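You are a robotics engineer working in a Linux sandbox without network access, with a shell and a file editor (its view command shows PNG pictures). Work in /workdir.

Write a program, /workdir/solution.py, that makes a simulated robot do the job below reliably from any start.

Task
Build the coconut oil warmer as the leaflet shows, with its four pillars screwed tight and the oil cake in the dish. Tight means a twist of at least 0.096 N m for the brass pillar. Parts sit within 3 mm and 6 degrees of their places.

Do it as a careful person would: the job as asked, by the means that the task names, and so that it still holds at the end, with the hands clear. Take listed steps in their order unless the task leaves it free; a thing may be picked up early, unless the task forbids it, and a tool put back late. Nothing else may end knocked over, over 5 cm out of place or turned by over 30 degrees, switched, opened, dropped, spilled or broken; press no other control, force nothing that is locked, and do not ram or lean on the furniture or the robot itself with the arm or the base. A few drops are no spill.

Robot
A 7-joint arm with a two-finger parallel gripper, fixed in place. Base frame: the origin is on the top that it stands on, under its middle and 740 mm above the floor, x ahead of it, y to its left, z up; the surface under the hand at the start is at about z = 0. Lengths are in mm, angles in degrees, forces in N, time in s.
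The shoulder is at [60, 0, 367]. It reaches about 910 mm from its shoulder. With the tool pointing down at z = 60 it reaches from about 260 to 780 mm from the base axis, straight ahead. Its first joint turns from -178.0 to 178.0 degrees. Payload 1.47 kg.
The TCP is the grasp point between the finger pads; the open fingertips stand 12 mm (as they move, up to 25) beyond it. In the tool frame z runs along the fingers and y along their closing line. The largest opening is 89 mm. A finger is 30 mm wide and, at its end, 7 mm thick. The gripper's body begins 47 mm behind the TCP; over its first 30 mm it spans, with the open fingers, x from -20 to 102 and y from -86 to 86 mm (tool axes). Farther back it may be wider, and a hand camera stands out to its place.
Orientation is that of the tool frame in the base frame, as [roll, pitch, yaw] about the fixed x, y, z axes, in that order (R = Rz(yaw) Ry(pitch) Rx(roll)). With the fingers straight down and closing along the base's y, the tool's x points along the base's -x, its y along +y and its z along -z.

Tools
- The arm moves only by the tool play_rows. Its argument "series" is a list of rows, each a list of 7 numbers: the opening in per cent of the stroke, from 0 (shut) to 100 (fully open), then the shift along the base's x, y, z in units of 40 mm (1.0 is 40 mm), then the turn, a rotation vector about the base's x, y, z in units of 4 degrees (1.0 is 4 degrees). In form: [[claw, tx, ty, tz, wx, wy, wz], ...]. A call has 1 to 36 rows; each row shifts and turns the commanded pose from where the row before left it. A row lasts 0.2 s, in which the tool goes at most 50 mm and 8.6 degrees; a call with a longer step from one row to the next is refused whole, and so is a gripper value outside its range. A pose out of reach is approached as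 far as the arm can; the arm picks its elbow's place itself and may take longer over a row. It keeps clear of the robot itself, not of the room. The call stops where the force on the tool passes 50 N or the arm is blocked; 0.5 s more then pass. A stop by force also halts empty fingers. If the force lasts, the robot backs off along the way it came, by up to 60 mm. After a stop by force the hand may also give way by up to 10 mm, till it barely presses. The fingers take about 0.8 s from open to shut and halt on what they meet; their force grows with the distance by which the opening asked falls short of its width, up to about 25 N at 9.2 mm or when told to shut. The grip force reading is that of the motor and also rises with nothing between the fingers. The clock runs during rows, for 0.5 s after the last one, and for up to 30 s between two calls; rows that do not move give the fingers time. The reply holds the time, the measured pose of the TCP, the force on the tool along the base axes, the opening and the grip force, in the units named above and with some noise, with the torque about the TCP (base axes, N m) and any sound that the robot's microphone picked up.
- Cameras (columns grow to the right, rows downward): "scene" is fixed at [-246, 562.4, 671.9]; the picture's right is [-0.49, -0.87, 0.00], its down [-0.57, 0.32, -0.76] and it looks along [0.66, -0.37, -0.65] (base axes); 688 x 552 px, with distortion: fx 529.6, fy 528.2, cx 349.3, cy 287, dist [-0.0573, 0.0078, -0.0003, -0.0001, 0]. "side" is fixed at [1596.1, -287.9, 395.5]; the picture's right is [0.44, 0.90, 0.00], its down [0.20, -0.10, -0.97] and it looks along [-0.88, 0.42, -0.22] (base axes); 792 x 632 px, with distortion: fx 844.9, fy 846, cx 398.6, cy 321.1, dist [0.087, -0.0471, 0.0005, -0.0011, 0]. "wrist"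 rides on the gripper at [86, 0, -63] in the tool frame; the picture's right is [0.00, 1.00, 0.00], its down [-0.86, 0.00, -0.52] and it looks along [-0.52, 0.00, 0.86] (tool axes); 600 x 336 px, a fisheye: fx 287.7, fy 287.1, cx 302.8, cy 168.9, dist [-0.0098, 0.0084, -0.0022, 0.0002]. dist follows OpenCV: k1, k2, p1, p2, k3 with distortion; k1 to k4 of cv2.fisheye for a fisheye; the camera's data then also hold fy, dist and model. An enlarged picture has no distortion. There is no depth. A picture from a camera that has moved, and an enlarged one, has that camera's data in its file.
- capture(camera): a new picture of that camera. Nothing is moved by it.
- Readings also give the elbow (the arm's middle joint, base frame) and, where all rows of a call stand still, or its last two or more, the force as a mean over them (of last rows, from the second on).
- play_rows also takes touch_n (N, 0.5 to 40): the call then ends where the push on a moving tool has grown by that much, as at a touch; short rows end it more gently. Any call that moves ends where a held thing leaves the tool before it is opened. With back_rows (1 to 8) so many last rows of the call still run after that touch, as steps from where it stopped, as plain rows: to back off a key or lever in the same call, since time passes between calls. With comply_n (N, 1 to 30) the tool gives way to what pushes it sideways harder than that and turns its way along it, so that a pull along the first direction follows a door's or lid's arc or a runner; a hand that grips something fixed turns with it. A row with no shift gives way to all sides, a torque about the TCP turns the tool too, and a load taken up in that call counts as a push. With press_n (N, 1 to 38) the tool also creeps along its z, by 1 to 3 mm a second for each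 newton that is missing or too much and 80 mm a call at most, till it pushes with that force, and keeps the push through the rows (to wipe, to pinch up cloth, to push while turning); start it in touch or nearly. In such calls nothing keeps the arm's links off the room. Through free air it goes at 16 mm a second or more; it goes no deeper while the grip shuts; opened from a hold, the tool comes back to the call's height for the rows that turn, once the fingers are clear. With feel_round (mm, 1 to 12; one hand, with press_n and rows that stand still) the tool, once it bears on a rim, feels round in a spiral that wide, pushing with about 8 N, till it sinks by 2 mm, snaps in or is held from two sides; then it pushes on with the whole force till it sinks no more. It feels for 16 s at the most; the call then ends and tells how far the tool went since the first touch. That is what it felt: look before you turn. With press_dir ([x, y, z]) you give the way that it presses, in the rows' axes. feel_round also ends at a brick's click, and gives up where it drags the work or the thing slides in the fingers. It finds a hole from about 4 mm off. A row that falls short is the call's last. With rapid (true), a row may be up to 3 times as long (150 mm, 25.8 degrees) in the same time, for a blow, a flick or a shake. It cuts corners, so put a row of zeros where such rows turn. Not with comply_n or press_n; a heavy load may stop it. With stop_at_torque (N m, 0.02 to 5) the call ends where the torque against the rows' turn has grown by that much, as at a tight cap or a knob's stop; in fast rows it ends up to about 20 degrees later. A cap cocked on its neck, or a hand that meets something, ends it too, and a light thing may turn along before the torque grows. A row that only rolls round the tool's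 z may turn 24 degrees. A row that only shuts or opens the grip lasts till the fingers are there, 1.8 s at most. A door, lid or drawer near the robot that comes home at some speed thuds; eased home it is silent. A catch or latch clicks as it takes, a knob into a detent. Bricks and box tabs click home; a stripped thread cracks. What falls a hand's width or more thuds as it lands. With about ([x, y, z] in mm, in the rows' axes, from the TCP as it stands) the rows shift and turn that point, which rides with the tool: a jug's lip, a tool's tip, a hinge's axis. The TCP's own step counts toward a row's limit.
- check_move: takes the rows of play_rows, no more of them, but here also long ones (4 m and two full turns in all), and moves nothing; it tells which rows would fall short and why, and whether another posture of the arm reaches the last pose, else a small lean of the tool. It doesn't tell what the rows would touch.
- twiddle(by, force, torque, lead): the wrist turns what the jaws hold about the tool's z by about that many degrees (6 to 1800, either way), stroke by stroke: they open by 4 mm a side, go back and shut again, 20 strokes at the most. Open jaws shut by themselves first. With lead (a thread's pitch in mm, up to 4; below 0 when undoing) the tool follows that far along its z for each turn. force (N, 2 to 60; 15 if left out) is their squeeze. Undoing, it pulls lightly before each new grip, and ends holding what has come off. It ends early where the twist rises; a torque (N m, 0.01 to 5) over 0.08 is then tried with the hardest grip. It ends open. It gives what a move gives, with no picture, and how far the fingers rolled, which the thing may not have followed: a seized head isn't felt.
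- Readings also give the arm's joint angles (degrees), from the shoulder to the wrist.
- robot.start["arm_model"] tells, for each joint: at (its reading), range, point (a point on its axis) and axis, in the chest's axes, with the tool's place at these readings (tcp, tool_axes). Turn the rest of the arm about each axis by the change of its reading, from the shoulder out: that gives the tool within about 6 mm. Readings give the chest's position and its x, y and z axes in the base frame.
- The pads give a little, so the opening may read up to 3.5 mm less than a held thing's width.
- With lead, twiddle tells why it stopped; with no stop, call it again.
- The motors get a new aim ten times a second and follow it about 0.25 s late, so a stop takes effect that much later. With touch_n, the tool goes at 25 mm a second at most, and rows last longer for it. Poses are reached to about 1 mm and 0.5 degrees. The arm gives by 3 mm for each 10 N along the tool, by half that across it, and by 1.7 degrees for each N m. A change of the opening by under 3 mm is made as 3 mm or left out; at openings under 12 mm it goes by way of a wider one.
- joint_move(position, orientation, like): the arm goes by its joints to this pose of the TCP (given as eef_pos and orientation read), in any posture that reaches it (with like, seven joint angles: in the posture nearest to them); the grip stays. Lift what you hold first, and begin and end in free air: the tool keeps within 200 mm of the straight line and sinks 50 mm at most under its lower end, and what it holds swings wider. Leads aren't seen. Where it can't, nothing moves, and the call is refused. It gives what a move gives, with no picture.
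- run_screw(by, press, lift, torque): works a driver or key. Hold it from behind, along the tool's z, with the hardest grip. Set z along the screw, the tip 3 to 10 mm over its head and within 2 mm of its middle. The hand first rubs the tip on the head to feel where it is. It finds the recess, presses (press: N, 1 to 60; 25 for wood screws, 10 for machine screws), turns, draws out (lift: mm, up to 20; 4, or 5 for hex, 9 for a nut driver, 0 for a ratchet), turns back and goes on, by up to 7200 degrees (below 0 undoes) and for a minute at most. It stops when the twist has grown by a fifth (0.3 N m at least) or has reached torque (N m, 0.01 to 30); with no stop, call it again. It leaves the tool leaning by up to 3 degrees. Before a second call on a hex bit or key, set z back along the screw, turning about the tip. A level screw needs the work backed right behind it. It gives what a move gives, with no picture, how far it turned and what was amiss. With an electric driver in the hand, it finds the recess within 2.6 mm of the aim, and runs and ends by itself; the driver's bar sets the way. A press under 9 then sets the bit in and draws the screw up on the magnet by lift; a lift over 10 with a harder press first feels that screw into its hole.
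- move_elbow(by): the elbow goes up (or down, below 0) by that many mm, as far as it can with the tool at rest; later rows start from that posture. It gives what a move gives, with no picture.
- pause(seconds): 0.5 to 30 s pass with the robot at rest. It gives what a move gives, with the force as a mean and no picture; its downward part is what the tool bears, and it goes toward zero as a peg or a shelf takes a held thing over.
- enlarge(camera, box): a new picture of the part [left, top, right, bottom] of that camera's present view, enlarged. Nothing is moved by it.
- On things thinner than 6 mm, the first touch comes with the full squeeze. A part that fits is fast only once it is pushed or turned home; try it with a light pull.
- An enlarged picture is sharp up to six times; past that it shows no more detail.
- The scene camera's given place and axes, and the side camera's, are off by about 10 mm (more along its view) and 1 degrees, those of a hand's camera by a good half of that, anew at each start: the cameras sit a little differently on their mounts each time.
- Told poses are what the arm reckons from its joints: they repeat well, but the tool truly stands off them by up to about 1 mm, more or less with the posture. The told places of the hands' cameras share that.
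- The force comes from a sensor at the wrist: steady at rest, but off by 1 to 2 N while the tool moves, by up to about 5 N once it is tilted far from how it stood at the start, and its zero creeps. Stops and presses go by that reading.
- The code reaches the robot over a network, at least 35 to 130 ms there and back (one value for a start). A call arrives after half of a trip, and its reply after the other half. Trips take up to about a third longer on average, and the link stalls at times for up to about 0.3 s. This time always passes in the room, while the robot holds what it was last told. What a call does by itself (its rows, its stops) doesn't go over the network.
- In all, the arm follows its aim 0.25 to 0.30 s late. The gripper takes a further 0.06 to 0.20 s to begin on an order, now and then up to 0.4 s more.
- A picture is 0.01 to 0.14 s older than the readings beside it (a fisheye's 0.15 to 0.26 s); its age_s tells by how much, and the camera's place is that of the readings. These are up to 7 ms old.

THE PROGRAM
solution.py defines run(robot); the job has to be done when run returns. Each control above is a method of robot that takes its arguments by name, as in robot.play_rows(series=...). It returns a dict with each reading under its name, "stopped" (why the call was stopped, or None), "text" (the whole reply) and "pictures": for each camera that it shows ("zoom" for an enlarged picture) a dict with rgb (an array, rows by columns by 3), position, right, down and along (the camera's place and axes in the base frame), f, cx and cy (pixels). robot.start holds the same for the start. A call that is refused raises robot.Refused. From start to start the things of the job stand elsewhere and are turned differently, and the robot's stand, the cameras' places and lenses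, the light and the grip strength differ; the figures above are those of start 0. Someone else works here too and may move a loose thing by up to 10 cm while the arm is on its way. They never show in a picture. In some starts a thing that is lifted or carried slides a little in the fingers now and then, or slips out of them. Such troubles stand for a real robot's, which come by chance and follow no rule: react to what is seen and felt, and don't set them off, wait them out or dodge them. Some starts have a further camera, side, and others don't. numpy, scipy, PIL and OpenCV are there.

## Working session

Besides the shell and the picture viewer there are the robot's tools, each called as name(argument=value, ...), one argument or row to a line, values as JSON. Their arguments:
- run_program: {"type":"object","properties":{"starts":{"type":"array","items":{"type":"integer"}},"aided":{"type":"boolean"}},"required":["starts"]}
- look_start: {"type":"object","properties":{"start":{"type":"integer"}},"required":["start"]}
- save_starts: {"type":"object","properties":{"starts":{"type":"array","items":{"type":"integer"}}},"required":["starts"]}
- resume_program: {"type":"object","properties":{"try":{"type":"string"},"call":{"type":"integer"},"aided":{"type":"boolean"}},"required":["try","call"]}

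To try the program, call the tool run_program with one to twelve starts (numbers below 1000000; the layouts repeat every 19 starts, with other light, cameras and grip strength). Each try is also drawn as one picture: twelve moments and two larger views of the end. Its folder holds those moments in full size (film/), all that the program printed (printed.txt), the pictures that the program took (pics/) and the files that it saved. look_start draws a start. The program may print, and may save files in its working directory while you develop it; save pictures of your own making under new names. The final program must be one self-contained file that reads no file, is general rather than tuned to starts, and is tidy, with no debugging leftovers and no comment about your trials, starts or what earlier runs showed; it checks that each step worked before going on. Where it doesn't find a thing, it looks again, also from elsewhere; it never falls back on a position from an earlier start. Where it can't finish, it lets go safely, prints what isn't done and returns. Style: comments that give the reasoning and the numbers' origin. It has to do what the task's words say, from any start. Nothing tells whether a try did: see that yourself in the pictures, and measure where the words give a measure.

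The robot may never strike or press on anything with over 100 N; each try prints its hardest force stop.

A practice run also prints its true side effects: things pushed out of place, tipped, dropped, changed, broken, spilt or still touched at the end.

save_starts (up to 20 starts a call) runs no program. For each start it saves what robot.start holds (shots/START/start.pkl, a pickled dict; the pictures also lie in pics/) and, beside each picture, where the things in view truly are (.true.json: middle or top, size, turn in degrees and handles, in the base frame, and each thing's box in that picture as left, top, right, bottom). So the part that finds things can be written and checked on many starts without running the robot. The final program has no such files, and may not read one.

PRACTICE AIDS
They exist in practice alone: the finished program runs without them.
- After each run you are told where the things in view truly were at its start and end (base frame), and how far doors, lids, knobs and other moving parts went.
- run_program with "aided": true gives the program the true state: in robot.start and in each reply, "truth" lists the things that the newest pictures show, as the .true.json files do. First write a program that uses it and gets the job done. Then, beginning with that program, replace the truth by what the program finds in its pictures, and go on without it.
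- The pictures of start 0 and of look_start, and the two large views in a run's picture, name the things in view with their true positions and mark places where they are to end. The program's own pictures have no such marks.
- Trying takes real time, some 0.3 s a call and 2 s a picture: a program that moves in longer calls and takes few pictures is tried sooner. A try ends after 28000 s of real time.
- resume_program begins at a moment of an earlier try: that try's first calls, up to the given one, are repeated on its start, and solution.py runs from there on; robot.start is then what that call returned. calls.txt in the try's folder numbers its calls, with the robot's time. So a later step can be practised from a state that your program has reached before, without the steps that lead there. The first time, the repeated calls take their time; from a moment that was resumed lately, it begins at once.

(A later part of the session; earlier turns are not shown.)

View /workdir/v/a.png

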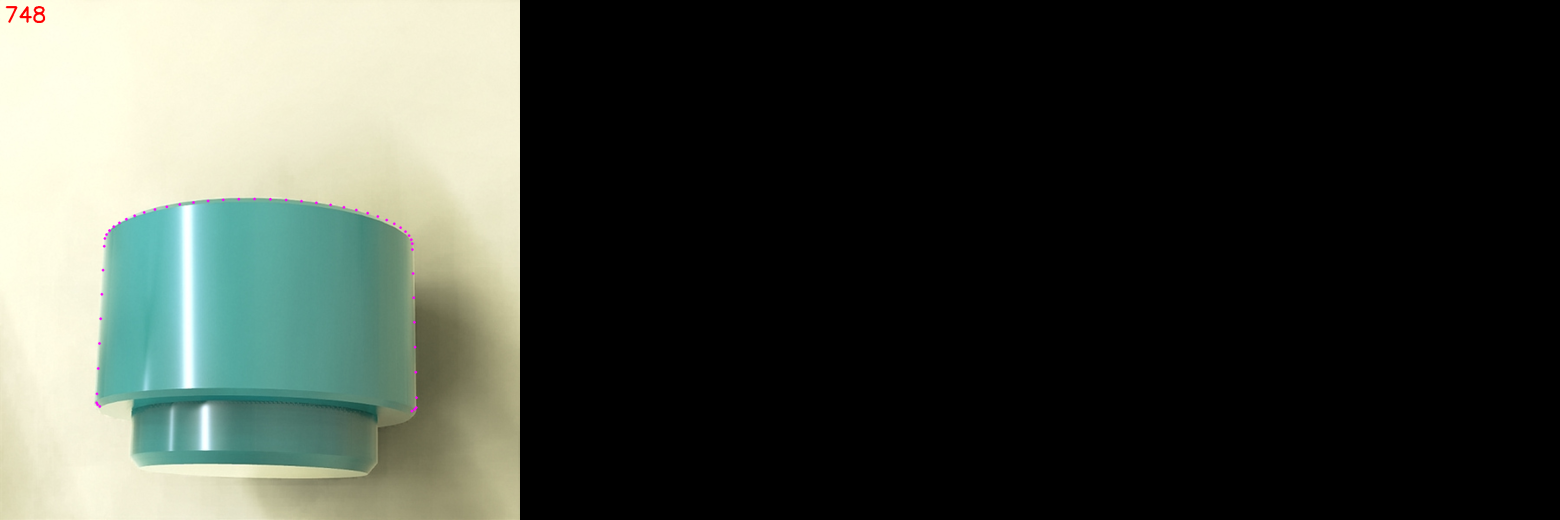

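```bash
cd /workdir/dev; ls; wc -l p*.py tail.py; cat mk.sh; cat p1.py
```

```text
b1.py
b2.py
b3.py
base0.pkl
base1.pkl
base2.pkl
c1.py
drop.py
drop2.py
e.py
e1.py
e2.py
e3.py
e4.py
ed.py
final.py
fl.py
g1.py
g10.py
g11.py
g12.py
g2.py
g3.py
g4.py
g5.py
g6.py
g7.py
g8.py
g9.py
geo.py
lib0.py
m1.py
mc.py
mc0.txt
mc1.txt
mc2.py
mc_l0.pkl
mc_l1.pkl
mc_lb0.pkl
mc_lb1.pkl
mc_m0.pkl
mc_m1.pkl
mc_mb0.pkl
mc_mb1.pkl
mk.sh
mkres.py
mont.py
p1.py
p2.py
p3.py
p4.py
p4_025.py
p4_old.py
p5.py
p5_022.py
p5_025.py
res.py
s1.py
s2.py
s3.py
sh.py
sh2.py
t1.py
t10.py
t11.py
t12.py
t13.py
t14.py
t15.py
t16.py
t17.py
t18.py
t19.py
t2.py
t20.py
t21.py
t3.py
t4.py
t5.py
t6.py
t7.py
t8.py
t9.py
tail.py
tr.py
x.py
x1.py
x2.py
x3.py
   317 p1.py
   394 p2.py
   203 p3.py
   375 p4.py
   374 p4_025.py
   474 p4_old.py
   500 p5.py
   440 p5_022.py
   498 p5_025.py
    75 tail.py
  3650 total
cd /workdir/dev; cat p1.py p2.py p3.py p4.py p5.py > final.py; if [ "$1" = final ]; then cp final.py ../solution.py; else cat final.py tail.py $1 > ../solution.py; fi; python3 -c "exec(open('final.py').read())"
"""Builds the coconut oil warmer, guided by the wrist camera and the wrist's force sensor.

Every part is described by a few upright solids. The same solids give the edges that are
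fitted to enlarged pictures, tell what hides what, and keep the hand clear of things.
The parts fit with about 1 mm of play, so the camera's mount is first measured on the
slate, and each part is looked at before it is gripped, in the fingers and once let go.

Lengths are in mm and angles in degrees. A pose is a 4 x 4 matrix in the base frame.
"""
import contextlib
import heapq
import itertools

import cv2
import numpy as np
from scipy.optimize import least_squares
from scipy.sparse.csgraph import dijkstra
from scipy.spatial.transform import Rotation


class Trouble(Exception):
    """A step went wrong in a way that a new attempt may mend."""


# ------------------------------------------------------------------------------ poses

UP = np.array([0.0, 0.0, 1.0])
inverse = np.linalg.inv


def shift(x=0.0, y=0.0, z=0.0):
    pose = np.eye(4)
    pose[:3, 3] = x, y, z
    return pose


def turn(x=0.0, y=0.0, z=0.0):
    """The pose that turns by this rotation vector."""
    pose = np.eye(4)
    pose[:3, :3] = cv2.Rodrigues(np.radians([float(x), float(y), float(z)]))[0]
    return pose


def nudge(change):
    """Three shifts and a rotation vector as a pose."""
    return shift(*change[:3]) @ turn(*change[3:])


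def turn_between(start, end):
    return Rotation.from_matrix(end[:3, :3] @ start[:3, :3].T).as_rotvec(degrees=True)


def apart(one, other):
    return np.linalg.norm(one[:3, 3] - other[:3, 3])


def alike(one, other, distance, angle):
    return apart(one, other) < distance and np.linalg.norm(turn_between(one, other)) < angle


def carry(pose, points):
    return points @ pose[:3, :3].T + pose[:3, 3]


def heading(vector):
    return np.degrees(np.arctan2(vector[1], vector[0]))


def toward(angle):
    return np.array([np.cos(np.radians(angle)), np.sin(np.radians(angle)), 0.0])


def wrap(angle):
    return (angle + 180) % 360 - 180


def lean(pose):
    """How far a part's axis is from upright."""
    return np.degrees(np.arccos(np.clip(pose[2, 2], -1, 1)))


def level(pose):
    """Whether a part is taken to rest flat: on its foot, its side or its head."""
    return abs((lean(pose) + 45) % 90 - 45) < 0.01


def lying(pose):
    return 45 < lean(pose) < 135


def ramp(value, low, high):
    return np.clip((value - low) / (high - low), 0, 1)


# ------------------------------------------------------------------------------ parts

class Solid:
    """An upright prism between two heights, with round holes (x, y, radius) through it.

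    `size` is a radius or the two half lengths of an oblong. A solid that is not `sharp`
    only stands for a volume: no edges of it are looked for. A `rim` shows all round.
    """

    def __init__(self, size, low, high, at=(0, 0), bore=0, holes=(), sharp=True, rim=False):
        self.size, self.low, self.high, self.sharp, self.rim = size, low, high, sharp, rim
        self.at = np.array(at, float)
        self.holes = [(*at, bore)] if bore else holes
        self.radius = np.linalg.norm(size)

    def footprint(self, points):
        """Signed distance from the ground plan, holes left aside."""
        x, y = points[..., 0] - self.at[0], points[..., 1] - self.at[1]
        if np.isscalar(self.size):
            return np.hypot(x, y) - self.size
        return self._meet(np.abs(x) - self.size[0], np.abs(y) - self.size[1])

    def distance(self, points):
        side = self.footprint(points)
        for x, y, radius in self.holes:
            side = np.maximum(side, radius - np.hypot(points[..., 0] - x, points[..., 1] - y))
        height = points[..., 2]
        return self._meet(side, np.maximum(self.low - height, height - self.high))

    @staticmethod
    def _meet(a, b):
        return np.hypot(np.maximum(a, 0), np.maximum(b, 0)) + np.minimum(np.maximum(a, b), 0)

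    def _walls(self):
        """Points round the ground plan and its holes, each with its outward normal."""
        circles = [(x, y, radius, -1) for x, y, radius in self.holes]
        if np.isscalar(self.size):
            circles.append((*self.at, self.size, 1))
        else:
            for axis, side in itertools.product((0, 1), (1, -1)):
                normal, run = side * np.eye(2)[axis], np.eye(2)[1 - axis] * self.size
                steps = np.linspace(-0.94, 0.94, int(run.sum() / 2.5))[:, None]
                yield self.at + normal * self.size + steps * run, np.tile(normal, (len(steps), 1))
        for x, y, radius, side in circles:
            angles = np.linspace(0, 2 * np.pi, int(8 + 2.2 * radius), endpoint=False)
            spokes = np.column_stack([np.cos(angles), np.sin(angles)])
            yield [x, y] + radius * spokes, side * spokes

    def skin(self):
        """Points all over the outer wall, no more than 10 mm apart."""
        ring = np.vstack([points for points, _ in self._walls()])[::2]
        heights = np.linspace(self.low, self.high, int((self.high - self.low) / 10) + 2)
        return np.vstack([np.column_stack([ring, np.full(len(ring), z)]) for z in heights])

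    def contour(self, eye):
        """Points and tangents of the edges where the surface turns away from the eye.

        Edges between two faces in sight are left out, since chamfers blur them.
        """
        points, normals = (np.vstack(part) for part in zip(*self._walls()))
        facing = ((eye[:2] - points) * normals).sum(1) > 0
        tangents = np.column_stack([-normals[:, 1], normals[:, 0], np.zeros(len(points))])
        for height, cap_seen in ((self.high, eye[2] > self.high), (self.low, eye[2] < self.low)):
            keep = (facing != cap_seen) | (self.rim and cap_seen)
            yield np.column_stack([points[keep], np.full(keep.sum(), height)]), tangents[keep]
        away = np.linalg.norm(eye[:2] - self.at)
        if np.isscalar(self.size) and away > 2 * self.size and self.high - self.low > 5:
            heights = np.linspace(self.low + 1.5, self.high - 1, max(6, int(self.high - self.low) // 4))[:, None]
            spread = np.degrees(np.arccos(self.size / away))
            for side in (spread, -spread):
                foot = [*self.at, 0] + self.size * toward(heading(eye[:2] - self.at) + side)
                yield foot + heights * [0, 0, 1], np.tile([0.0, 0, 1], (len(heights), 1))


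# The parts' sizes, as measured in calibrated close-ups. A part's origin is the middle of
# its underside, except that the slate's is on the table and its x points at the sockets.
SLATE_TOP = 20.0
RING = (-28, 0)
CORNERS = [(46, 46), (46, -46), (-46, -46), (-46, 46)]
STUDS = [(RING[0] + x, y) for x, y in CORNERS]
SOCKETS = {"dipper": (80, -34), "brush": (80, 34)}      # as the leaflet's last picture shows
RACK_PLACES = [("pillar", -56, -28), ("pillar", 0, -28), ("pillar", 56, -28),
               ("pillar", -56, 28), ("brush", 0, 28), ("dipper", 56, 28)]
RACK_FLOOR = 5.0
REST_TOP = 12.0
SHAPES = {
    "slate": [Solid((105, 75), 3, 19), Solid((102, 72), 10, SLATE_TOP, sharp=False),
              Solid(24.8, SLATE_TOP, 24, RING, bore=22.8)]
    + [Solid(3, SLATE_TOP, 28.8, at) for at in STUDS]
    + [Solid(10.5, SLATE_TOP, 46, at, bore=7.5) for at in SOCKETS.values()],
    "rack": [Solid((80, 50), 0, 22)],
    # The plate lies on two strips, which may run along either of its sides.
    "rest": [Solid(size, 0, REST_TOP - 0.5, at, sharp=False) for side in (33, -33)
             for size, at in (((5, 64), (side, 0)), ((64, 5), (0, side)))],
    "pillar": [Solid(9, 0.4, 77.6), Solid(4, 78, 87.5), Solid(2.6, 87.5, 89, sharp=False)],
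    "cup": [Solid(21.7, 1, 14, bore=20, rim=True), Solid(21, 0, 6, sharp=False)],
    "tealight": [Solid(18.3, 0.3, 17), Solid(17.7, 18, 18, rim=True)],
    "chimney": [Solid(29, 0, 56, bore=25.8, rim=True)],
    "plate": [Solid((59, 59), 0.7, 7.3, holes=[(0, 0, 23.2)] + [(*at, 4.8) for at in CORNERS])],
    "dish": [Solid(28.9, 11.7, 41.7, bore=24.9), Solid(22, 0, 10, sharp=False),
             Solid(28, 10.5, 14, sharp=False)],
    "cake": [Solid(19.9, 2.2, 17.2), Solid(18, 0, 2, sharp=False)],
    "lid": [Solid(24, 0, 5, sharp=False), Solid(28.9, 6, 8.8), Solid(18, 8, 11, sharp=False),
            Solid(8, 14, 28)],
    "dipper": [Solid(6.5, 0, 87), Solid(10.4, 87.8, 112.2), Solid(6, 84, 115, sharp=False)],
    "brush": [Solid(6.9, 0, 84.5), Solid(6.2, 84.5, 100.5), Solid(7.8, 102, 118, sharp=False),
              Solid(4, 127.5, 128)],
    # The leaflet's frame lies in its leaning sheet: y runs up it, and its easel is below z = 0.
    "leaflet": [Solid((210, 153), 0, 0, (0, 153), rim=True),
                Solid((210, 153), -170, 0, (0, 153), sharp=False)],
    # The robot's own stand: the platform, the drum under it, the pole and the first link.
    "stand": [Solid((134, 174), 68, 102, (5, 43), sharp=False), Solid(130, 0, 68, sharp=False),
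              Solid(34, 100, 1500, (-100, 180), sharp=False),
              Solid(68, 100, 430, (60, 0), sharp=False)],
}
LEAFLET_LEAN = 30.0
REVERSIBLE = ("chimney", "cake")        # alike at both ends


class Thing:
    """A shape and its pose. What stands on another thing, or is held, moves with it."""

    def __init__(self, kind, pose=None, on=None):
        self.kind, self.on, self.local = kind, on, pose
        self.last_seen, self.likely = None, []      # where to look for it, should it get lost
        self.solids = SHAPES.get(kind, [])
        self.radius = max([np.linalg.norm(s.at) + s.radius for s in self.solids], default=0)
        self.height = max([s.high for s in self.solids], default=0)
        self.round = all(np.isscalar(solid.size) for solid in self.solids)

    @property
    def pose(self):
        """None while it isn't known where the thing is."""
        if self.on is None or self.local is None:
            return self.local
        return None if self.on.pose is None else self.on.pose @ self.local

    def put(self, pose, on=None):
        self.on = on
        self.local = pose if on is None else inverse(on.pose) @ pose

    def lose(self):
        self.last_seen = self.middle()
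        self.put(None)

    def rides(self, other):
        return self is other or (self.on is not None and self.on.rides(other))

    def middle(self):
        return carry(self.pose, np.array([0, 0, self.height / 2]))

    def skin(self):
        return np.vstack([solid.skin() for solid in self.solids])

    def balls(self, pose, radius):
        """Its skin at a pose as rows of x, y, z and radius, to be kept clear along with the hand."""
        skin = carry(pose, self.skin()[::2])
        return np.column_stack([skin, np.full(len(skin), radius)])

    def end_for_end(self):
        return self.pose @ shift(z=self.height) @ turn(x=180)

    def freedom(self, margin):
        """The reach and pivot for a fit. One picture tells depth poorly, so what is level stays so."""
        if level(self.pose):
            yaw = 8 if lying(self.pose) else 5 * (not self.round)
            return [margin, margin, 0, 0, 0, yaw], shift(*self.middle())
        return [6, 6, 6, 10, 10, 5 * (not self.round)], self.pose @ shift(z=self.height / 2)


def clearance(things, points, limit=60.0):
    """Each point's distance from the nearest of the things, up to a limit."""
    nearest = np.full(points.shape[:-1], limit)
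    for thing in things:
        local = carry(inverse(thing.pose), points)
        near = np.hypot(local[..., 0], local[..., 1]) < thing.radius + limit
        near &= local[..., 2] < thing.height + limit
        if thing.solids and near.any():
            distances = np.min([solid.distance(local[near]) for solid in thing.solids], 0)
            nearest[near] = np.minimum(nearest[near], distances)
    return nearest


# ------------------------------------------------------------------------------ the hand

OPEN = 88.8
CAMERA = shift(86.3, 0, -63.5) @ turn(y=-31.16) @ turn(z=90)      # as told, in the tool frame


def crank_angle(opening):
    """The fingers ride on 55 mm cranks, which stand straight at an opening of 17.9 mm."""
    return np.arcsin((opening / 2 - 8.94) / 55)


def fingertip(opening):
    """How far the fingertips stand beyond the TCP: 12 mm when open, 25 at the most."""
    return 55 * np.cos(crank_angle(opening)) - 30


def hand_balls(opening):
    """The hand as rows of x, y, z and radius in the tool frame, after its pictures."""
    def block(radius, *spans):
        axes = [np.linspace(a, b, int(np.ceil(abs(b - a) / max(5, radius))) + 1) for a, b in spans]
        return [(*centre, radius) for centre in itertools.product(*axes)]

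    def rod(radius, start, end):
        count = int(np.linalg.norm(np.subtract(end, start)) / radius) + 2
        return [(*centre, radius) for centre in np.linspace(start, end, count)]

    face, tip = opening / 2, fingertip(opening)
    bend = crank_angle(opening) + np.radians(29.5)
    knuckle = (0, 35 + 50 * np.sin(bend), -90.7 + 50 * np.cos(bend))
    half = (block(2, (-13, 13), (face + 2, face + 5), (tip - 8, tip - 2))
            + block(6.5, (-9, 9), (face + 6.5, face + 6.5), (tip - 40, tip - 15))
            + block(10, (-6, 6), (face + 11, face + 11), (tip - 46, tip - 46))
            + rod(10, (0, face + 11, tip - 46), knuckle) + rod(10, knuckle, (0, 35, -90.7))
            + block(10, (-11, 11), (8, 42), (-57, -57))
            + block(20, (-9, 9), (15, 31), (-90, -90)) + block(20, (-18, 18), (14, 28), (-130, -130))
            + block(8, (-51, -43), (5, 13), (-120, -89)))
    half = np.array(half)
    middle = rod(12, (78, 0, -73), (38, 0, -128)) + [(*CAMERA[:3, 3], 19), (93, 0, -74, 20)]
    return np.vstack([half, half * [1, -1, 1, 1], middle, rod(45, (0, 0, -170), (0, 0, -260))])
```

```bash
cd /workdir/dev; cat p2.py
```

```text
# ------------------------------------------------------------------------------ pictures

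class View:
    """A wrist picture. `mount` is the correction to the camera's told pose, in its own axes."""

    def __init__(self, picture, mount, balls):
        self.picture, self.mount, self.balls = picture, mount, balls
        self.told = told_pose(picture)
        self.rgb = cv2.GaussianBlur(picture["rgb"].astype(np.float32), (0, 0), 0.9)
        self.slopes = [cv2.Sobel(self.rgb, -1, *order, scale=1 / 8) for order in ((1, 0), (0, 1))]
        # An edge must stand well out of the grain, which most of a picture consists of.
        self.slope = np.sqrt((self.slopes[0] ** 2 + self.slopes[1] ** 2).sum(2))
        self.least_slope = max(2.0, 3 * float(np.median(self.slope)))
        self._edge_distances = self._colours = None

    @property
    def eye(self):
        return (self.told @ self.mount)[:3, 3]

    def project(self, points):
        return project(self.picture, self.told @ self.mount, points)

    def inside(self, pixels):
        return ((pixels > 3) & (pixels < np.array(self.rgb.shape[1::-1]) - 4)).all(-1)

    def scale(self, point):
        """Pixels per mm at a point."""
        return self.picture["f"] / max(carry(inverse(self.told), point)[2], 30)

    def hidden(self, points, things):
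        """Which of the points lie in or behind one of the things, or behind the hand."""
        lengths = np.linalg.norm(self.eye - points, axis=1)
        rays = (self.eye - points) / lengths[:, None]
        steps = np.r_[np.arange(0.5, 20), np.arange(20, 100, 2.5), np.arange(100, 520, 5.0)]
        marks = points + np.minimum(steps[:, None], lengths)[..., None] * rays
        offsets = self.balls[:, None, :3] - points
        along = (offsets * rays).sum(2)
        near = (offsets ** 2).sum(2) - along ** 2 < (self.balls[:, 3:] + 1) ** 2
        # Balls within 35 mm of the lens stand for the camera itself.
        behind_hand = (near & (along > 0) & (along < lengths - 35)).any(0)
        return behind_hand | (clearance(things, marks, 1.0) < -0.1).any(0)

    def outline(self, things, others):
        """Points and tangents of those edges of the things that are in sight."""
        pieces = [(carry(thing.pose, points), tangents @ thing.pose[:3, :3].T)
                  for thing in things for solid in thing.solids if solid.sharp
                  for points, tangents in solid.contour(carry(inverse(thing.pose), self.eye))]
        points, tangents = (np.vstack(part) for part in zip(*pieces))
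        keep = self.inside(self.project(points))
        keep[keep] = ~self.hidden(points[keep], things + others)
        return points[keep], tangents[keep]

    def normals(self, points, tangents):
        run = self.project(points + 0.1 * tangents) - self.project(points)
        return run[:, ::-1] * [1, -1] / (np.linalg.norm(run, axis=1, keepdims=True) + 1e-9)

    def edge_distances(self):
        """For eight directions, each pixel's distance from an edge with that normal."""
        if self._edge_distances is None:
            channel = (self.slopes[0] ** 2 + self.slopes[1] ** 2).argmax(2)[..., None]
            dx, dy = (np.take_along_axis(slope, channel, 2)[..., 0] for slope in self.slopes)
            edges = cv2.Canny((16 * dx).astype(np.int16), (16 * dy).astype(np.int16),
                              10 * self.least_slope, 16 * self.least_slope, L2gradient=True) > 0
            angle = np.arctan2(dy, dx)
            masks = [edges & (np.abs(np.sin(angle - k * np.pi / 8)) < 0.36) for k in range(8)]
            self._edge_distances = np.array([
                cv2.distanceTransform((~mask).astype(np.uint8), cv2.DIST_L2, 3) for mask in masks])
        return self._edge_distances

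    def misfit(self, points, tangents, placed, cap, distances):
        """For each placing of an outline, its mean distance from like edges, as a share of `cap`."""
        normals = self.normals(points, tangents)
        bins = np.round(np.arctan2(normals[:, 1], normals[:, 0]) / (np.pi / 8)).astype(int) % 8
        pixels = self.project(placed)
        seen = self.inside(pixels)
        column, row = np.moveaxis(np.round(pixels * seen[..., None]).astype(int), 2, 0)
        return np.where(seen, np.minimum(distances[bins, row, column] / cap, 1), 1).mean(1)

    def snap(self, points, tangents, window):
        """Finds for each point the edge across its tangent, up to `window` pixels off.

        Returns the indices of the points that have one, the edges' pixels and the normals.
        """
        pixels, normals = self.project(points), self.normals(points, tangents)
        steps = np.arange(-window - 0.5, window + 0.6, 0.5)
        grid = (pixels[:, None] + steps[:, None] * normals[:, None]).astype(np.float32)
        dx, dy = (cv2.remap(slope, grid, None, cv2.INTER_CUBIC) for slope in self.slopes)
        nx, ny = normals[:, 0, None, None], normals[:, 1, None, None]
        across = np.linalg.norm(dx * nx + dy * ny, axis=2)
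        aslant = np.linalg.norm(dx * ny - dy * nx, axis=2)[:, 1:-1]
        before, here, after = across[:, :-2], across[:, 1:-1], across[:, 2:]
        peak = (here > before) & (here >= after) & (here > self.least_slope) & (here > 2 * aslant)
        merit = peak * np.sqrt(here) * np.exp(-(steps[1:-1] / window) ** 2)
        found = np.flatnonzero(peak.any(1))
        best = found, merit[found].argmax(1)
        vertex = 0.25 * (before[best] - after[best]) / (before[best] - 2 * here[best] + after[best])
        offsets = steps[1:-1][best[1]] + vertex
        return found, pixels[found] + offsets[:, None] * normals[found], normals[found]

    def colours(self):
        """Sorts the pixels into soft classes.

        Light and colour cast differ, so colours are logarithms of ratios, taken against the
        cream table nearby. Against it teal has 0.3 to 0.6 less red, brass, wood and amber
        0.1 to 0.9 more red or less blue, and white and grey things about 0.1 more blue.
        """
        if self._colours is None:
            log = np.log(self.rgb + 8)
            tone = np.dstack([log[..., 0] - log[..., 1], log[..., 1] - log[..., 2], log.mean(2)])
            busy = cv2.GaussianBlur(ramp(self.slope, 6, 14), (0, 0), 4)
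            cream = (np.abs(tone - [0.03, 0.2, 5.3]) < [0.1, 0.16, 0.7]).all(2) & (busy < 0.03)
            table = np.median(tone[cream], 0) if cream.any() else tone.mean((0, 1))
            for spread in (40, 20):
                bare = (np.abs(tone - table) < [0.05, 0.06, 0.5]).all(2) & (busy < 0.03)
                total = cv2.GaussianBlur(tone * bare[..., None], (0, 0), spread)
                share = cv2.GaussianBlur(bare.astype(np.float32), (0, 0), spread)[..., None]
                table = (total + 0.05 * table) / (share + 0.05)
            red, yellow, light = np.moveaxis(tone - table, 2, 0)
            teal = ramp(-red, 0.14, 0.26)
            warm = np.maximum(ramp(red, 0.05, 0.1), ramp(yellow, 0.14, 0.26))
            grey = np.maximum(ramp(-light, 0.25, 0.4) * ramp(-yellow, -0.03, 0.03),
                              ramp(-light, 0.8, 1.0)) * (1 - teal) * (1 - warm)
            white = ramp(-yellow, 0.025, 0.06) * ramp(light, -0.25, -0.1) * (1 - teal)
            self._colours = {"teal": teal, "warm": warm, "grey": grey, "white": white,
                             "table": (1 - teal) * (1 - warm) * (1 - grey) * (1 - white),
                             "print": ramp(busy, 0.1, 0.35)}
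        return self._colours

    def share(self, colour, points):
        """How much of a colour class shows at each of a grid of points: -1 to 1, 0 out of sight."""
        share = 2 * self.colours()[colour].astype(np.float32) - 1
        return cv2.remap(share, self.project(points).astype(np.float32), None, cv2.INTER_LINEAR)

    def plan(self, colour, height):
        """A colour class laid out on MAP at a height."""
        return self.share(colour, MAP + [0, 0, height])


def told_pose(picture):
    pose = shift(*picture["position"])
    axes = np.column_stack([picture[name] for name in ("right", "down", "along")])
    pose[:3, :3] = Rotation.from_matrix(axes).as_matrix()
    return pose


def project(lens, camera, points):
    local = carry(inverse(camera), points)
    flat = local[..., :2] / np.maximum(local[..., 2:], 1e-3)
    if lens.get("model") == "fisheye":
        radius = np.linalg.norm(flat, axis=-1, keepdims=True) + 1e-9
        angle = np.arctan(radius)
        flat *= angle * np.polyval([*lens["dist"][::-1], 1], angle ** 2) / radius
    return flat * [lens["f"], lens.get("fy", lens["f"])] + [lens["cx"], lens["cy"]]


# ------------------------------------------------------------------------------ finding things

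# A plan of all that the arm can reach, in cells about two pixels of a wide picture across.
CELL = 5.0
MAP = np.dstack([*np.meshgrid(np.arange(-500, 1000, CELL), np.arange(-950, 950, CELL)),
                 np.zeros((380, 300))])

# How each loose thing looks from above: its colour, the heights between which it is as
# wide as its ground plan, that ground plan, and the turn after which it repeats.
LOOKS = {"slate": ("grey", (3, 19), (105, 75), 180), "plate": ("grey", (12, 20), (59, 59), 90),
         "rack": ("warm", (0, 22), (80, 50), 180), "cup": ("warm", (0, 14), 21.5, 0),
         "chimney": ("warm", (3, 53), 30, 0), "dish": ("teal", (12, 42), 29, 0),
         "lid": ("teal", (5, 8), 29, 0), "tealight": ("white", (16, 18), 18, 0),
         "cake": ("white", (15, 17), 20, 0)}


def mean_over(plan, solid, yaw, inner, outer):
    """For each cell, the plan's mean over a band round a solid's ground plan put there."""
    reach = int((np.linalg.norm(solid.at) + solid.radius + max(outer, 0)) / CELL) + 1
    x, y = CELL * np.mgrid[-reach:reach + 1, -reach:reach + 1][::-1]
    distance = solid.footprint(carry(turn(z=-yaw), np.dstack([x, y, 0 * x])))
    band = ((distance > inner) & (distance < outer)).astype(np.float32)
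    return cv2.filter2D(plan, -1, band / band.sum(), borderType=cv2.BORDER_CONSTANT)


def candidates(view, kind, count=3):
    """Poses at which a wide picture shows a patch of the kind's colour and size on the table."""
    colour, heights, size, period = LOOKS[kind]
    # Seen aslant a thing hides the table on one side at its foot, on the other at its top.
    own = np.min([view.plan(colour, height) for height in heights], 0)
    table = np.max([view.plan("table", height) for height in heights], 0)
    solid, yaws = Solid(size, 0, 1), np.arange(0, max(period, 1), 6)
    scores = np.array([(1 + mean_over(own, solid, yaw, -9, -1))
                       * np.maximum(mean_over(table - own, solid, yaw, 5, 20), 0) / 4
                       for yaw in yaws])
    score, best_yaw = scores.max(0), yaws[scores.argmax(0)]
    for _ in range(count):
        cell = np.unravel_index(score.argmax(), score.shape)
        if score[cell] < 0.33:
            return
        yield shift(*MAP[cell]) @ turn(z=best_yaw[cell])
        score[np.linalg.norm(MAP - MAP[cell], axis=2) < solid.radius + 15] = -1


def colour_of(part):
    """Pillars, dipper and brush, which aren't looked for one by one at first, are all warm."""
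    return LOOKS.get(part.kind, ["warm"])[0]


def stray_patches(view, part, slate, others):
    """Places where a wide picture shows the part's colour, and nothing known accounts for it."""
    stray = view.plan(colour_of(part), 12) > 0.2
    stray[stray] = np.linalg.norm(MAP[stray] - view.eye * [1, 1, 0], axis=1) < 520
    cells = MAP[stray] + [0, 0, 12]
    rays = (view.eye - cells) / (view.eye[2] - 12)
    # A part may lie on the slate, so only what stands above its top counts against that.
    stray[stray] = ~(view.hidden(cells - 8 * rays, others) | view.hidden(cells + 9 * rays, [slate]))
    _, _, sizes, centres = cv2.connectedComponentsWithStats(stray.astype(np.uint8))
    areas = sizes[:, cv2.CC_STAT_AREA] * CELL ** 2
    full = 2 * part.radius * max(part.height, 2 * part.radius)
    places = [MAP[0, 0] + [*CELL * centre, 0] for centre, area in zip(centres, areas)
              if 0.15 * full < area < 2.5 * full]
    # Patches at the limit of the search may be scraps of the floor.
    return [place for place in places if np.linalg.norm((place - view.eye)[:2]) < 440]


def resting_poses(view, wide, part, others, place, reach):
    """The poses that best match a close-up, of all in which a fallen part may lie near a place.

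    At each spot and in each attitude the part is let down on what is known to be there.
    Colours are read in the wide picture, which shows enough table to judge them by.
    """
    pitch = 2.5
    span = reach + np.hypot(part.radius, part.height / 2) + pitch
    run = np.arange(-span, span + pitch, pitch)
    levels = np.arange(170.0)
    columns = np.stack(np.meshgrid(place[0] + run, place[1] + run, levels, indexing="ij"), -1)
    ground = ((clearance(others, columns, 1.0) < 0.8) * levels).max(2)
    offsets = np.array(list(itertools.product(np.arange(-reach, reach + 1, 4.0), repeat=2)))

    # Edges of what is known speak neither for nor against a pose.
    scale = view.scale(place)
    cap, distances = 4 * scale, view.edge_distances().copy()
    explained = np.zeros(distances.shape[1:], np.uint8)
    for pixel in view.project(view.outline(others, [])[0]):
        cv2.circle(explained, np.round(pixel).astype(int), int(2.5 * scale), 1, -1)
    distances[:, explained > 0] = np.maximum(distances[:, explained > 0], 0.6 * cap)

    leans = (0, 15, 30, 50, 72, 90, 108, 130, 155, 180) if part.round else (0, 14, 30)
    attitudes = [turn(z=yaw) @ turn(y=angle) @ turn(z=spin) for angle in leans
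                 for yaw in np.linspace(0, 360, int((36 if part.round else 20) * np.sin(np.radians(angle))) + 1, False)
                 for spin in ([0] if part.round else range(0, 90, 8))]
    skin, trials = part.skin() - [0, 0, part.height / 2], []
    # The spots are 4 mm apart, so a part may overlap a wall a little without lying on top of it.
    inset = skin - 3 * np.column_stack([skin[:, :2] / np.linalg.norm(skin[:, :2], axis=1, keepdims=True),
                                        2 * skin[:, 2] / part.height])
    for attitude in attitudes:
        turned = carry(attitude, skin)
        cells = np.round((offsets[:, None] + carry(attitude, inset)[:, :2] + span) / pitch).astype(int)
        props = ground[cells[..., 0], cells[..., 1]] - turned[:, 2]
        middles = np.column_stack([place[:2] + offsets, props.max(1)])
        # To stay as it is, it needs a prop on either side of its middle.
        ahead = turned @ toward(heading(attitude[:, 2])) > 0
        unrest = np.abs(props[:, ahead].max(1) - props[:, ~ahead].max(1))
        centre = np.median(middles, 0)
        model = Thing(part.kind, shift(*centre) @ attitude @ shift(z=-part.height / 2))
        points, tangents = (array[::len(array) // 60 + 1] for array in view.outline([model], []))
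        if len(points) > 15:
            costs = view.misfit(points, tangents, points + (middles - centre)[:, None], cap, distances)
            body = middles[:, None] + 0.7 * turned[::len(turned) // 30 + 1]
            costs += unrest / 50 - 0.25 * wide.share(colour_of(part), body).mean(1)
            trials.append((costs.min(), shift(*middles[costs.argmin()] - centre) @ model.pose))
    poses = []
    for _, pose in sorted(trials, key=lambda trial: trial[0]):
        if all(apart(pose, other) > 15 or pose[:3, 2] @ other[:3, 2] < 0.93 for other in poses):
            poses.append(pose)
    return poses[:6]


def find_leaflet(views, others):
    """The leaflet's pose in wide pictures, or None.

    Trials are made wherever a leaning sheet would show print, with bare table before it.
    """
    def summed(colour, height):
        return sum(view.plan(colour, height) for view in views)

    slope = np.tan(np.radians(LEAFLET_LEAN))
    terms = [(summed("table", 0), Solid((200, 12), 0, 1, (0, -18)), 0.6),
             (summed("table", 8), Solid((200, 6), 0, 1, (0, 10)), -1.0),
             (summed("print", 300), Solid((200, 10), 0, 1, (0, 300 * slope)), -0.5),
             (1.0 * (clearance(others, MAP + [0, 0, 8]) < 0), Solid((205, 80), 0, 1, (0, 85)), -30.0)]
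    for height in (40, 130, 220):
        printed = summed("print", height) - summed("table", height)
        terms.append((printed, Solid((205, 15), 0, 1, (0, height * slope)), 0.6))
        terms += [(printed, Solid((15, 15), 0, 1, (x, height * slope)), -0.15) for x in (-230, 230)]
    peaks = []
    for yaw in range(0, 360, 6):
        score = sum(weight * mean_over(plan, solid, yaw, -99, 0) for plan, solid, weight in terms)
        peaks.append((score.max(), yaw, MAP[np.unravel_index(score.argmax(), score.shape)]))

    # An outline finds edges anywhere in the print, but only the right one has none outside it.
    along = np.linspace(0.05, 0.95, 20)
    border = np.array([(x, 306 * t, 0) for t in along for x in (-232, 232)]
                      + [(420 * t - 210, y, z) for t in along for y, z in ((328, 0), (-11, 19))])
    trials = [(18, None)]       # right poses score 25 or more, wrong ones about 10 at most
    for _, yaw, foot in sorted(peaks, key=lambda peak: -peak[0])[:10]:
        pivot = shift(*foot) @ turn(z=yaw)
        leaflet = Thing("leaflet", pivot @ turn(x=90 - LEAFLET_LEAN))
        for view in views:
            support = match(view, leaflet, [], others, [30, 30, 0, 0, 0, 5], pivot)
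            outside = carry(leaflet.pose, border)
            calm = -view.share("print", outside[None])[0] * ~view.hidden(outside, others)
            trials.append((support * calm.sum(), leaflet.pose))
    return max(trials, key=lambda trial: trial[0])[1]


def match(view, thing, riders, others, reach, pivot=None):
    """Moves a thing, with what rides on it, till its edges lie on those in a picture.

    `reach` is how far it may be off: three shifts and three turns, in the axes of `pivot`
    (its own pose if none is given). Returns the share of its edge points that are borne out.
    """
    reach, group = np.array(reach, float), [thing] + riders
    pivot = thing.pose if pivot is None else pivot
    start, scale = thing.pose, view.scale(thing.middle())

    def motion(change):
        return pivot @ nudge(change) @ inverse(pivot)

    # First a grid of poses is tried, as fine as some thousands of them allow.
    points, tangents = view.outline(group, others)
    if len(points) < 15:
        return 0.0
    thinned = slice(None, None, len(points) // 120 + 1)
    points, tangents = points[thinned], tangents[thinned]
    lever = np.radians(np.linalg.norm(points - pivot[:3, 3], axis=1).mean())
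    travel, pitch = reach * [1, 1, 1, lever, lever, lever], 1.0
    while np.prod(2 * np.round(travel / pitch) + 1) > 12000:
        pitch *= 1.1
    counts = np.round(travel / pitch).astype(int)
    axes = [np.arange(-n, n + 1) * far / max(n, 1) for n, far in zip(counts, reach)]
    shifts = np.array(list(itertools.product(*axes[:3])))
    cap, trials = 1.5 * pitch * scale, []
    for angles in itertools.product(*axes[3:]):
        placed = carry(motion([0, 0, 0, *angles]), points) + (shifts @ pivot[:3, :3].T)[:, None]
        costs = view.misfit(points, tangents, placed, cap, view.edge_distances())
        trials.append((costs.min(), [*shifts[costs.argmin()], *angles]))
    change, free = np.array(min(trials)[1]), reach > 0

    # Then the best of them is refined by least squares, in ever narrower windows.
    tolerance = max(1.3, 0.45 * scale)
    for window in (max(cap, 3 * tolerance), 2 * tolerance, 1.3 * tolerance):
        thing.put(motion(change) @ start, thing.on)
        points, tangents = view.outline(group, others)
        if len(points) < 15:
            return 0.0
        found, pixels, normals = view.snap(points, tangents, window)
        anchors = carry(inverse(motion(change)), points[found])

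        def errors(values):
            change[free] = values
            misses = ((view.project(carry(motion(change), anchors)) - pixels) * normals).sum(1)
            return np.r_[misses, 0.3 * values / reach[free]]

        result = least_squares(errors, change[free], bounds=(-2 * reach[free], 2 * reach[free]),
                               loss="cauchy", f_scale=window / 4)
        misses = errors(result.x)[:len(found)]
    thing.put(motion(change) @ start, thing.on)
    return float((np.abs(misses) < tolerance).sum() / len(points))


def measure_mount(sightings, slate):
    """The camera's mount, from pictures of the slate, each with the pose that fits it there.

    The slate lies flat and still, so one mount and one pose must explain them all.
    Returns the mount and the worst picture's median miss in mm, and sets the slate's pose.
    """
    edges = []
    for view, pose in sightings:
        slate.put(pose)
        points, tangents = view.outline([slate], [])
        found, pixels, normals = view.snap(points, tangents, 2.5)
        edges.append((view, carry(inverse(pose), points[found]), pixels, normals))
    start = shift(*pose[:2, 3]) @ turn(z=heading(pose[:, 0]))

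    def misses(values):
        slate.put(start @ nudge([values[6], values[7], 0, 0, 0, values[8]]))
        for view, points, pixels, normals in edges:
            seen = project(view.picture, view.told @ nudge(values[:6]), carry(slate.pose, points))
            yield ((seen - pixels) * normals).sum(1) / view.scale(start[:3, 3])

    values = np.zeros(9)
    for loss in ("linear", "cauchy"):
        values = least_squares(lambda v: np.concatenate(list(misses(v))), values,
                               loss=loss, f_scale=0.3).x
    return nudge(values[:6]), max(np.median(np.abs(miss)) for miss in misses(values))
```

```bash
cd /workdir/dev; cat p3.py
```

```text
# ------------------------------------------------------------------------------ the arm

SHOULDER = np.array([60.0, 0.0, 367.0])
UPPER_ARM, FOREARM = 297.7, 351.2       # from the arm model: shoulder to elbow to wrist
FOREARM_CRANK = 12.7                    # and the angle of the forearm's roll axis to that line


def tool_turn(yaw, tilt=0.0):
    """Fingers down and camera toward `yaw`; a tilt leans the fingers that way too."""
    return turn(z=yaw) @ turn(y=-tilt) @ turn(x=180)


def polar(pose):
    """A tool pose as radius, azimuth and height, yaw from that azimuth, and two tilts."""
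    azimuth = heading(pose[:3, 3] - SHOULDER)
    roll, pitch, yaw = Rotation.from_matrix((pose @ turn(x=180))[:3, :3]).as_euler("xyz", True)
    radius = np.linalg.norm(pose[:2, 3] - SHOULDER[:2])
    return np.array([radius, azimuth, pose[2, 3], wrap(yaw - azimuth), -pitch, roll])


def from_polar(radius, azimuth, height, yaw=0.0, tilt=0.0, roll=0.0):
    place = SHOULDER * [1, 1, 0] + radius * toward(azimuth) + [0, 0, height]
    return shift(*place) @ tool_turn(azimuth + yaw, tilt) @ turn(x=roll)


def posture(pose):
    """Elbow, wrist and the wrist's bend for a tool pose with the elbow up; None if out of reach.

    The wrist lies 247 mm behind the TCP and 76 mm in toward the shoulder. It can be 135
    to 649 mm from the shoulder and bend in by 97 degrees, and the last joint turns 175
    degrees either way. A wall may be close behind the stand, so the elbow must stay over that.
    """
    _, azimuth, _, yaw, _, _ = polar(pose)
    along, outward = pose[:3, 2], toward(azimuth)
    aside = outward - (outward @ along) * along
    wrist = pose[:3, 3] - 247 * along - 76 * aside / np.linalg.norm(aside)
    span = np.linalg.norm(wrist - SHOULDER)
    off_base = 140 - 115 * ramp(wrist[2], 450, 570)
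    if not 155 < span < 643 or (wrist - SHOULDER) @ outward < off_base or abs(yaw) > 162:
        return None
    line = (wrist - SHOULDER) / span
    up = UP - line[2] * line
    run = (UPPER_ARM ** 2 - FOREARM ** 2 + span ** 2) / (2 * span)
    elbow = SHOULDER + run * line + np.sqrt(UPPER_ARM ** 2 - run ** 2) * up / np.linalg.norm(up)
    pitches = [heading([-link[2], link @ outward]) for link in (wrist - elbow, along)]
    bend = pitches[0] - FOREARM_CRANK - pitches[1]
    # To lean the tool sideways from a straight wrist, the forearm rolls over and flings the elbow out.
    if bend > 95 or abs(sideways_lean(pose)) > 4 + 0.7 * abs(bend) or (elbow - SHOULDER) @ outward < -105:
        return None
    return elbow, wrist, bend


def sideways_lean(pose):
    return np.degrees(np.arcsin(pose[:3, 2] @ toward(polar(pose)[1] + 90)))


def blend(start, end, share):
    pose = turn(*share * turn_between(start, end)) @ start
    pose[:3, 3] = start[:3, 3] + share * (end[:3, 3] - start[:3, 3])
    return pose


def stride(start, end):
    """How far the hand's outer parts go between two polar poses: sideways, and in all."""
    change = end - start
    arc = np.radians(change[..., 1]) * (start[..., 0] + end[..., 0]) / 2
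    sideways = np.hypot(change[..., 0], arc) + 1.7 * np.linalg.norm(change[..., 3:], axis=-1)
    return sideways, np.hypot(sideways, change[..., 2])


class Arm:
    """Moves the arm through poses and takes its pictures."""

    def __init__(self, robot):
        self.robot, self.hand = robot, Thing("hand")
        self.lens = robot.start["pictures"]["wrist"]
        # The TCP's readings stand off the camera's told places by a fixed mm or so.
        self.offset = (told_pose(self.lens) @ inverse(CAMERA))[:3, 3] - robot.start["eef_pos"]
        self._read(robot.start)
        self.aim, self.claw, self.mount = self.pose, 100.0, np.eye(4)

    @property
    def pose(self):
        return self.hand.pose

    @property
    def opening(self):
        return self.reading["width"]

    def _read(self, reading):
        self.reading, pose = reading, shift(*self.offset + reading["eef_pos"])
        pose[:3, :3] = Rotation.from_euler("xyz", reading["orientation"], degrees=True).as_matrix()
        self.hand.put(pose)
        return reading

    def act(self, control, **arguments):
        """Runs a control that leaves the tool where it sees fit."""
        reply = self._read(getattr(self.robot, control)(**arguments))
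        self.aim = self.pose
        return reply

    def _rows(self, poses):
        return [[self.claw, *((b[:3, 3] - a[:3, 3]) / 40).tolist(), *(turn_between(a, b) / 4).tolist()]
                for a, b in zip(poses, poses[1:])]

    def reaches(self, path):
        """The arm's own word on a path, which is thinned to the rows that one call takes."""
        series = self._rows([self.aim] + path[::-(len(path) // 36 + 1)][::-1])
        return "every row is in reach" in self.robot.check_move(series=series)["text"]

    def follow(self, path, step=40.0, **guard):
        """Goes along a path, `step` mm a row and gently at its ends. Returns why it stopped, if so."""
        path = [self.aim] + path
        lengths = np.cumsum([0] + [1e-6 + max(np.linalg.norm(b[:3, 3] - a[:3, 3]) / step,
                                              np.linalg.norm(turn_between(a, b)) / 8)
                                   for a, b in zip(path, path[1:])])
        paces = np.ones(int(lengths[-1]) + 1)
        if step > 10:
            paces = np.r_[0.3, 0.7, paces[1:], 0.6, 0.3, 0.1] if lengths[-1] > 0.2 else paces
        marks = np.interp(np.cumsum(paces) / paces.sum() * lengths[-1], lengths, range(len(path)))
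        legs = np.minimum(marks.astype(int), len(path) - 2)
        rows = self._rows([self.aim] + [blend(path[i], path[i + 1], mark - i)
                                        for i, mark in zip(legs, marks)])
        for first in range(0, len(rows), 36):
            stopped = self.act("play_rows", series=rows[first:first + 36], **guard)["stopped"]
            if stopped:
                return stopped
        # The joints stick by some tenths of a mm, so only half of what is left is a lasting error.
        if apart(self.pose, path[-1]) < 2:
            self.aim = blend(path[-1], self.pose, 0.5)
        return None

    def go(self, path, step=40.0, **guard):
        """Like `follow`, but it has to arrive. After a press the arm's own aim is some mm off."""
        for way in (path, path[-1:], path[-1:]):
            stopped = self.follow(way, step, **guard)
            if stopped:
                raise Trouble(f"a move was stopped: {stopped}")
            if apart(self.pose, path[-1]) < 2.5:
                return
        raise Trouble("the arm fell short of a pose")

    def raise_elbow(self):
        """The elbow drifts sideways from move to move, which may be toward the wall."""
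        sideways = toward(polar(self.pose)[1] + 90)
        if abs((self.reading["elbow"] - SHOULDER) @ sideways) > 50:
            self.act("move_elbow", by=100)

    def cruise(self, path, step):
        """Goes along a path through free air, in short pieces where the elbow is apt to drift."""
        def steady(pose):
            links = posture(pose)
            return links and abs(links[2]) > 20 and abs(sideways_lean(pose)) < 6

        # It drifts when the tool is turned or tilted, as the joints share that motion among them.
        turned = np.abs(polar(path[-1]) - polar(self.aim))[3:].sum()
        pieces = 1 if all(map(steady, path)) else min(int(turned / 25) + 1, len(path))
        for piece in np.array_split(path, pieces):
            self.go(list(piece), step)
            self.raise_elbow()

    def settle(self, pose, points):
        """Goes to a pose nearby till these points of the tool frame are within 0.35 mm, seen from above."""
        for _ in range(4):
            self.go([pose])
            if np.abs(carry(self.pose, points) - carry(pose, points))[:, :2].max() < 0.35:
                break

    def grip(self, opening):
        """Opens the fingers so wide, or shuts them with all their force if told 0."""
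        claw = float(np.clip(100 * opening / OPEN, 0, 100))
        if claw != self.claw:
            self.claw = claw
            self._read(self.robot.play_rows(series=[[claw, 0, 0, 0, 0, 0, 0]]))

    def rest(self):
        """Waits till a picture, which is up to 0.26 s old, shows the arm standing still."""
        self._read(self.robot.pause(seconds=0.5))

    def _view(self, picture):
        self.hand.put(told_pose(picture) @ inverse(CAMERA))
        balls = hand_balls(self.opening)
        balls[:, :3] = carry(self.pose, balls[:, :3])
        return View(picture, self.mount, balls)

    def wide_view(self):
        return self._view(self.robot.capture(camera="wrist")["pictures"]["wrist"])

    def close_up(self, thing, margin):
        """An enlarged picture of a thing's place and so many mm round it; None if out of view."""
        ring = [(thing.radius + margin) * toward(angle) + [0, 0, z]
                for angle in range(0, 360, 30) for z in (-margin / 2, thing.height + margin / 2)]
        return self.enlarge(carry(thing.pose, np.array(ring)))

    def enlarge(self, points):
        pixels = project(self.lens, self.pose @ CAMERA @ self.mount, points)
        # Beyond 45 degrees from its axis an enlarged picture would be stretched out of use.
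        low, high = np.clip([pixels.min(0), pixels.max(0)], [70, 0], [530, 336])
        if (high - low).min() < 15:
            return None
        reply = self.robot.enlarge(camera="wrist", box=[*low.tolist(), *high.tolist()])
        return self._view(reply["pictures"]["zoom"])
```

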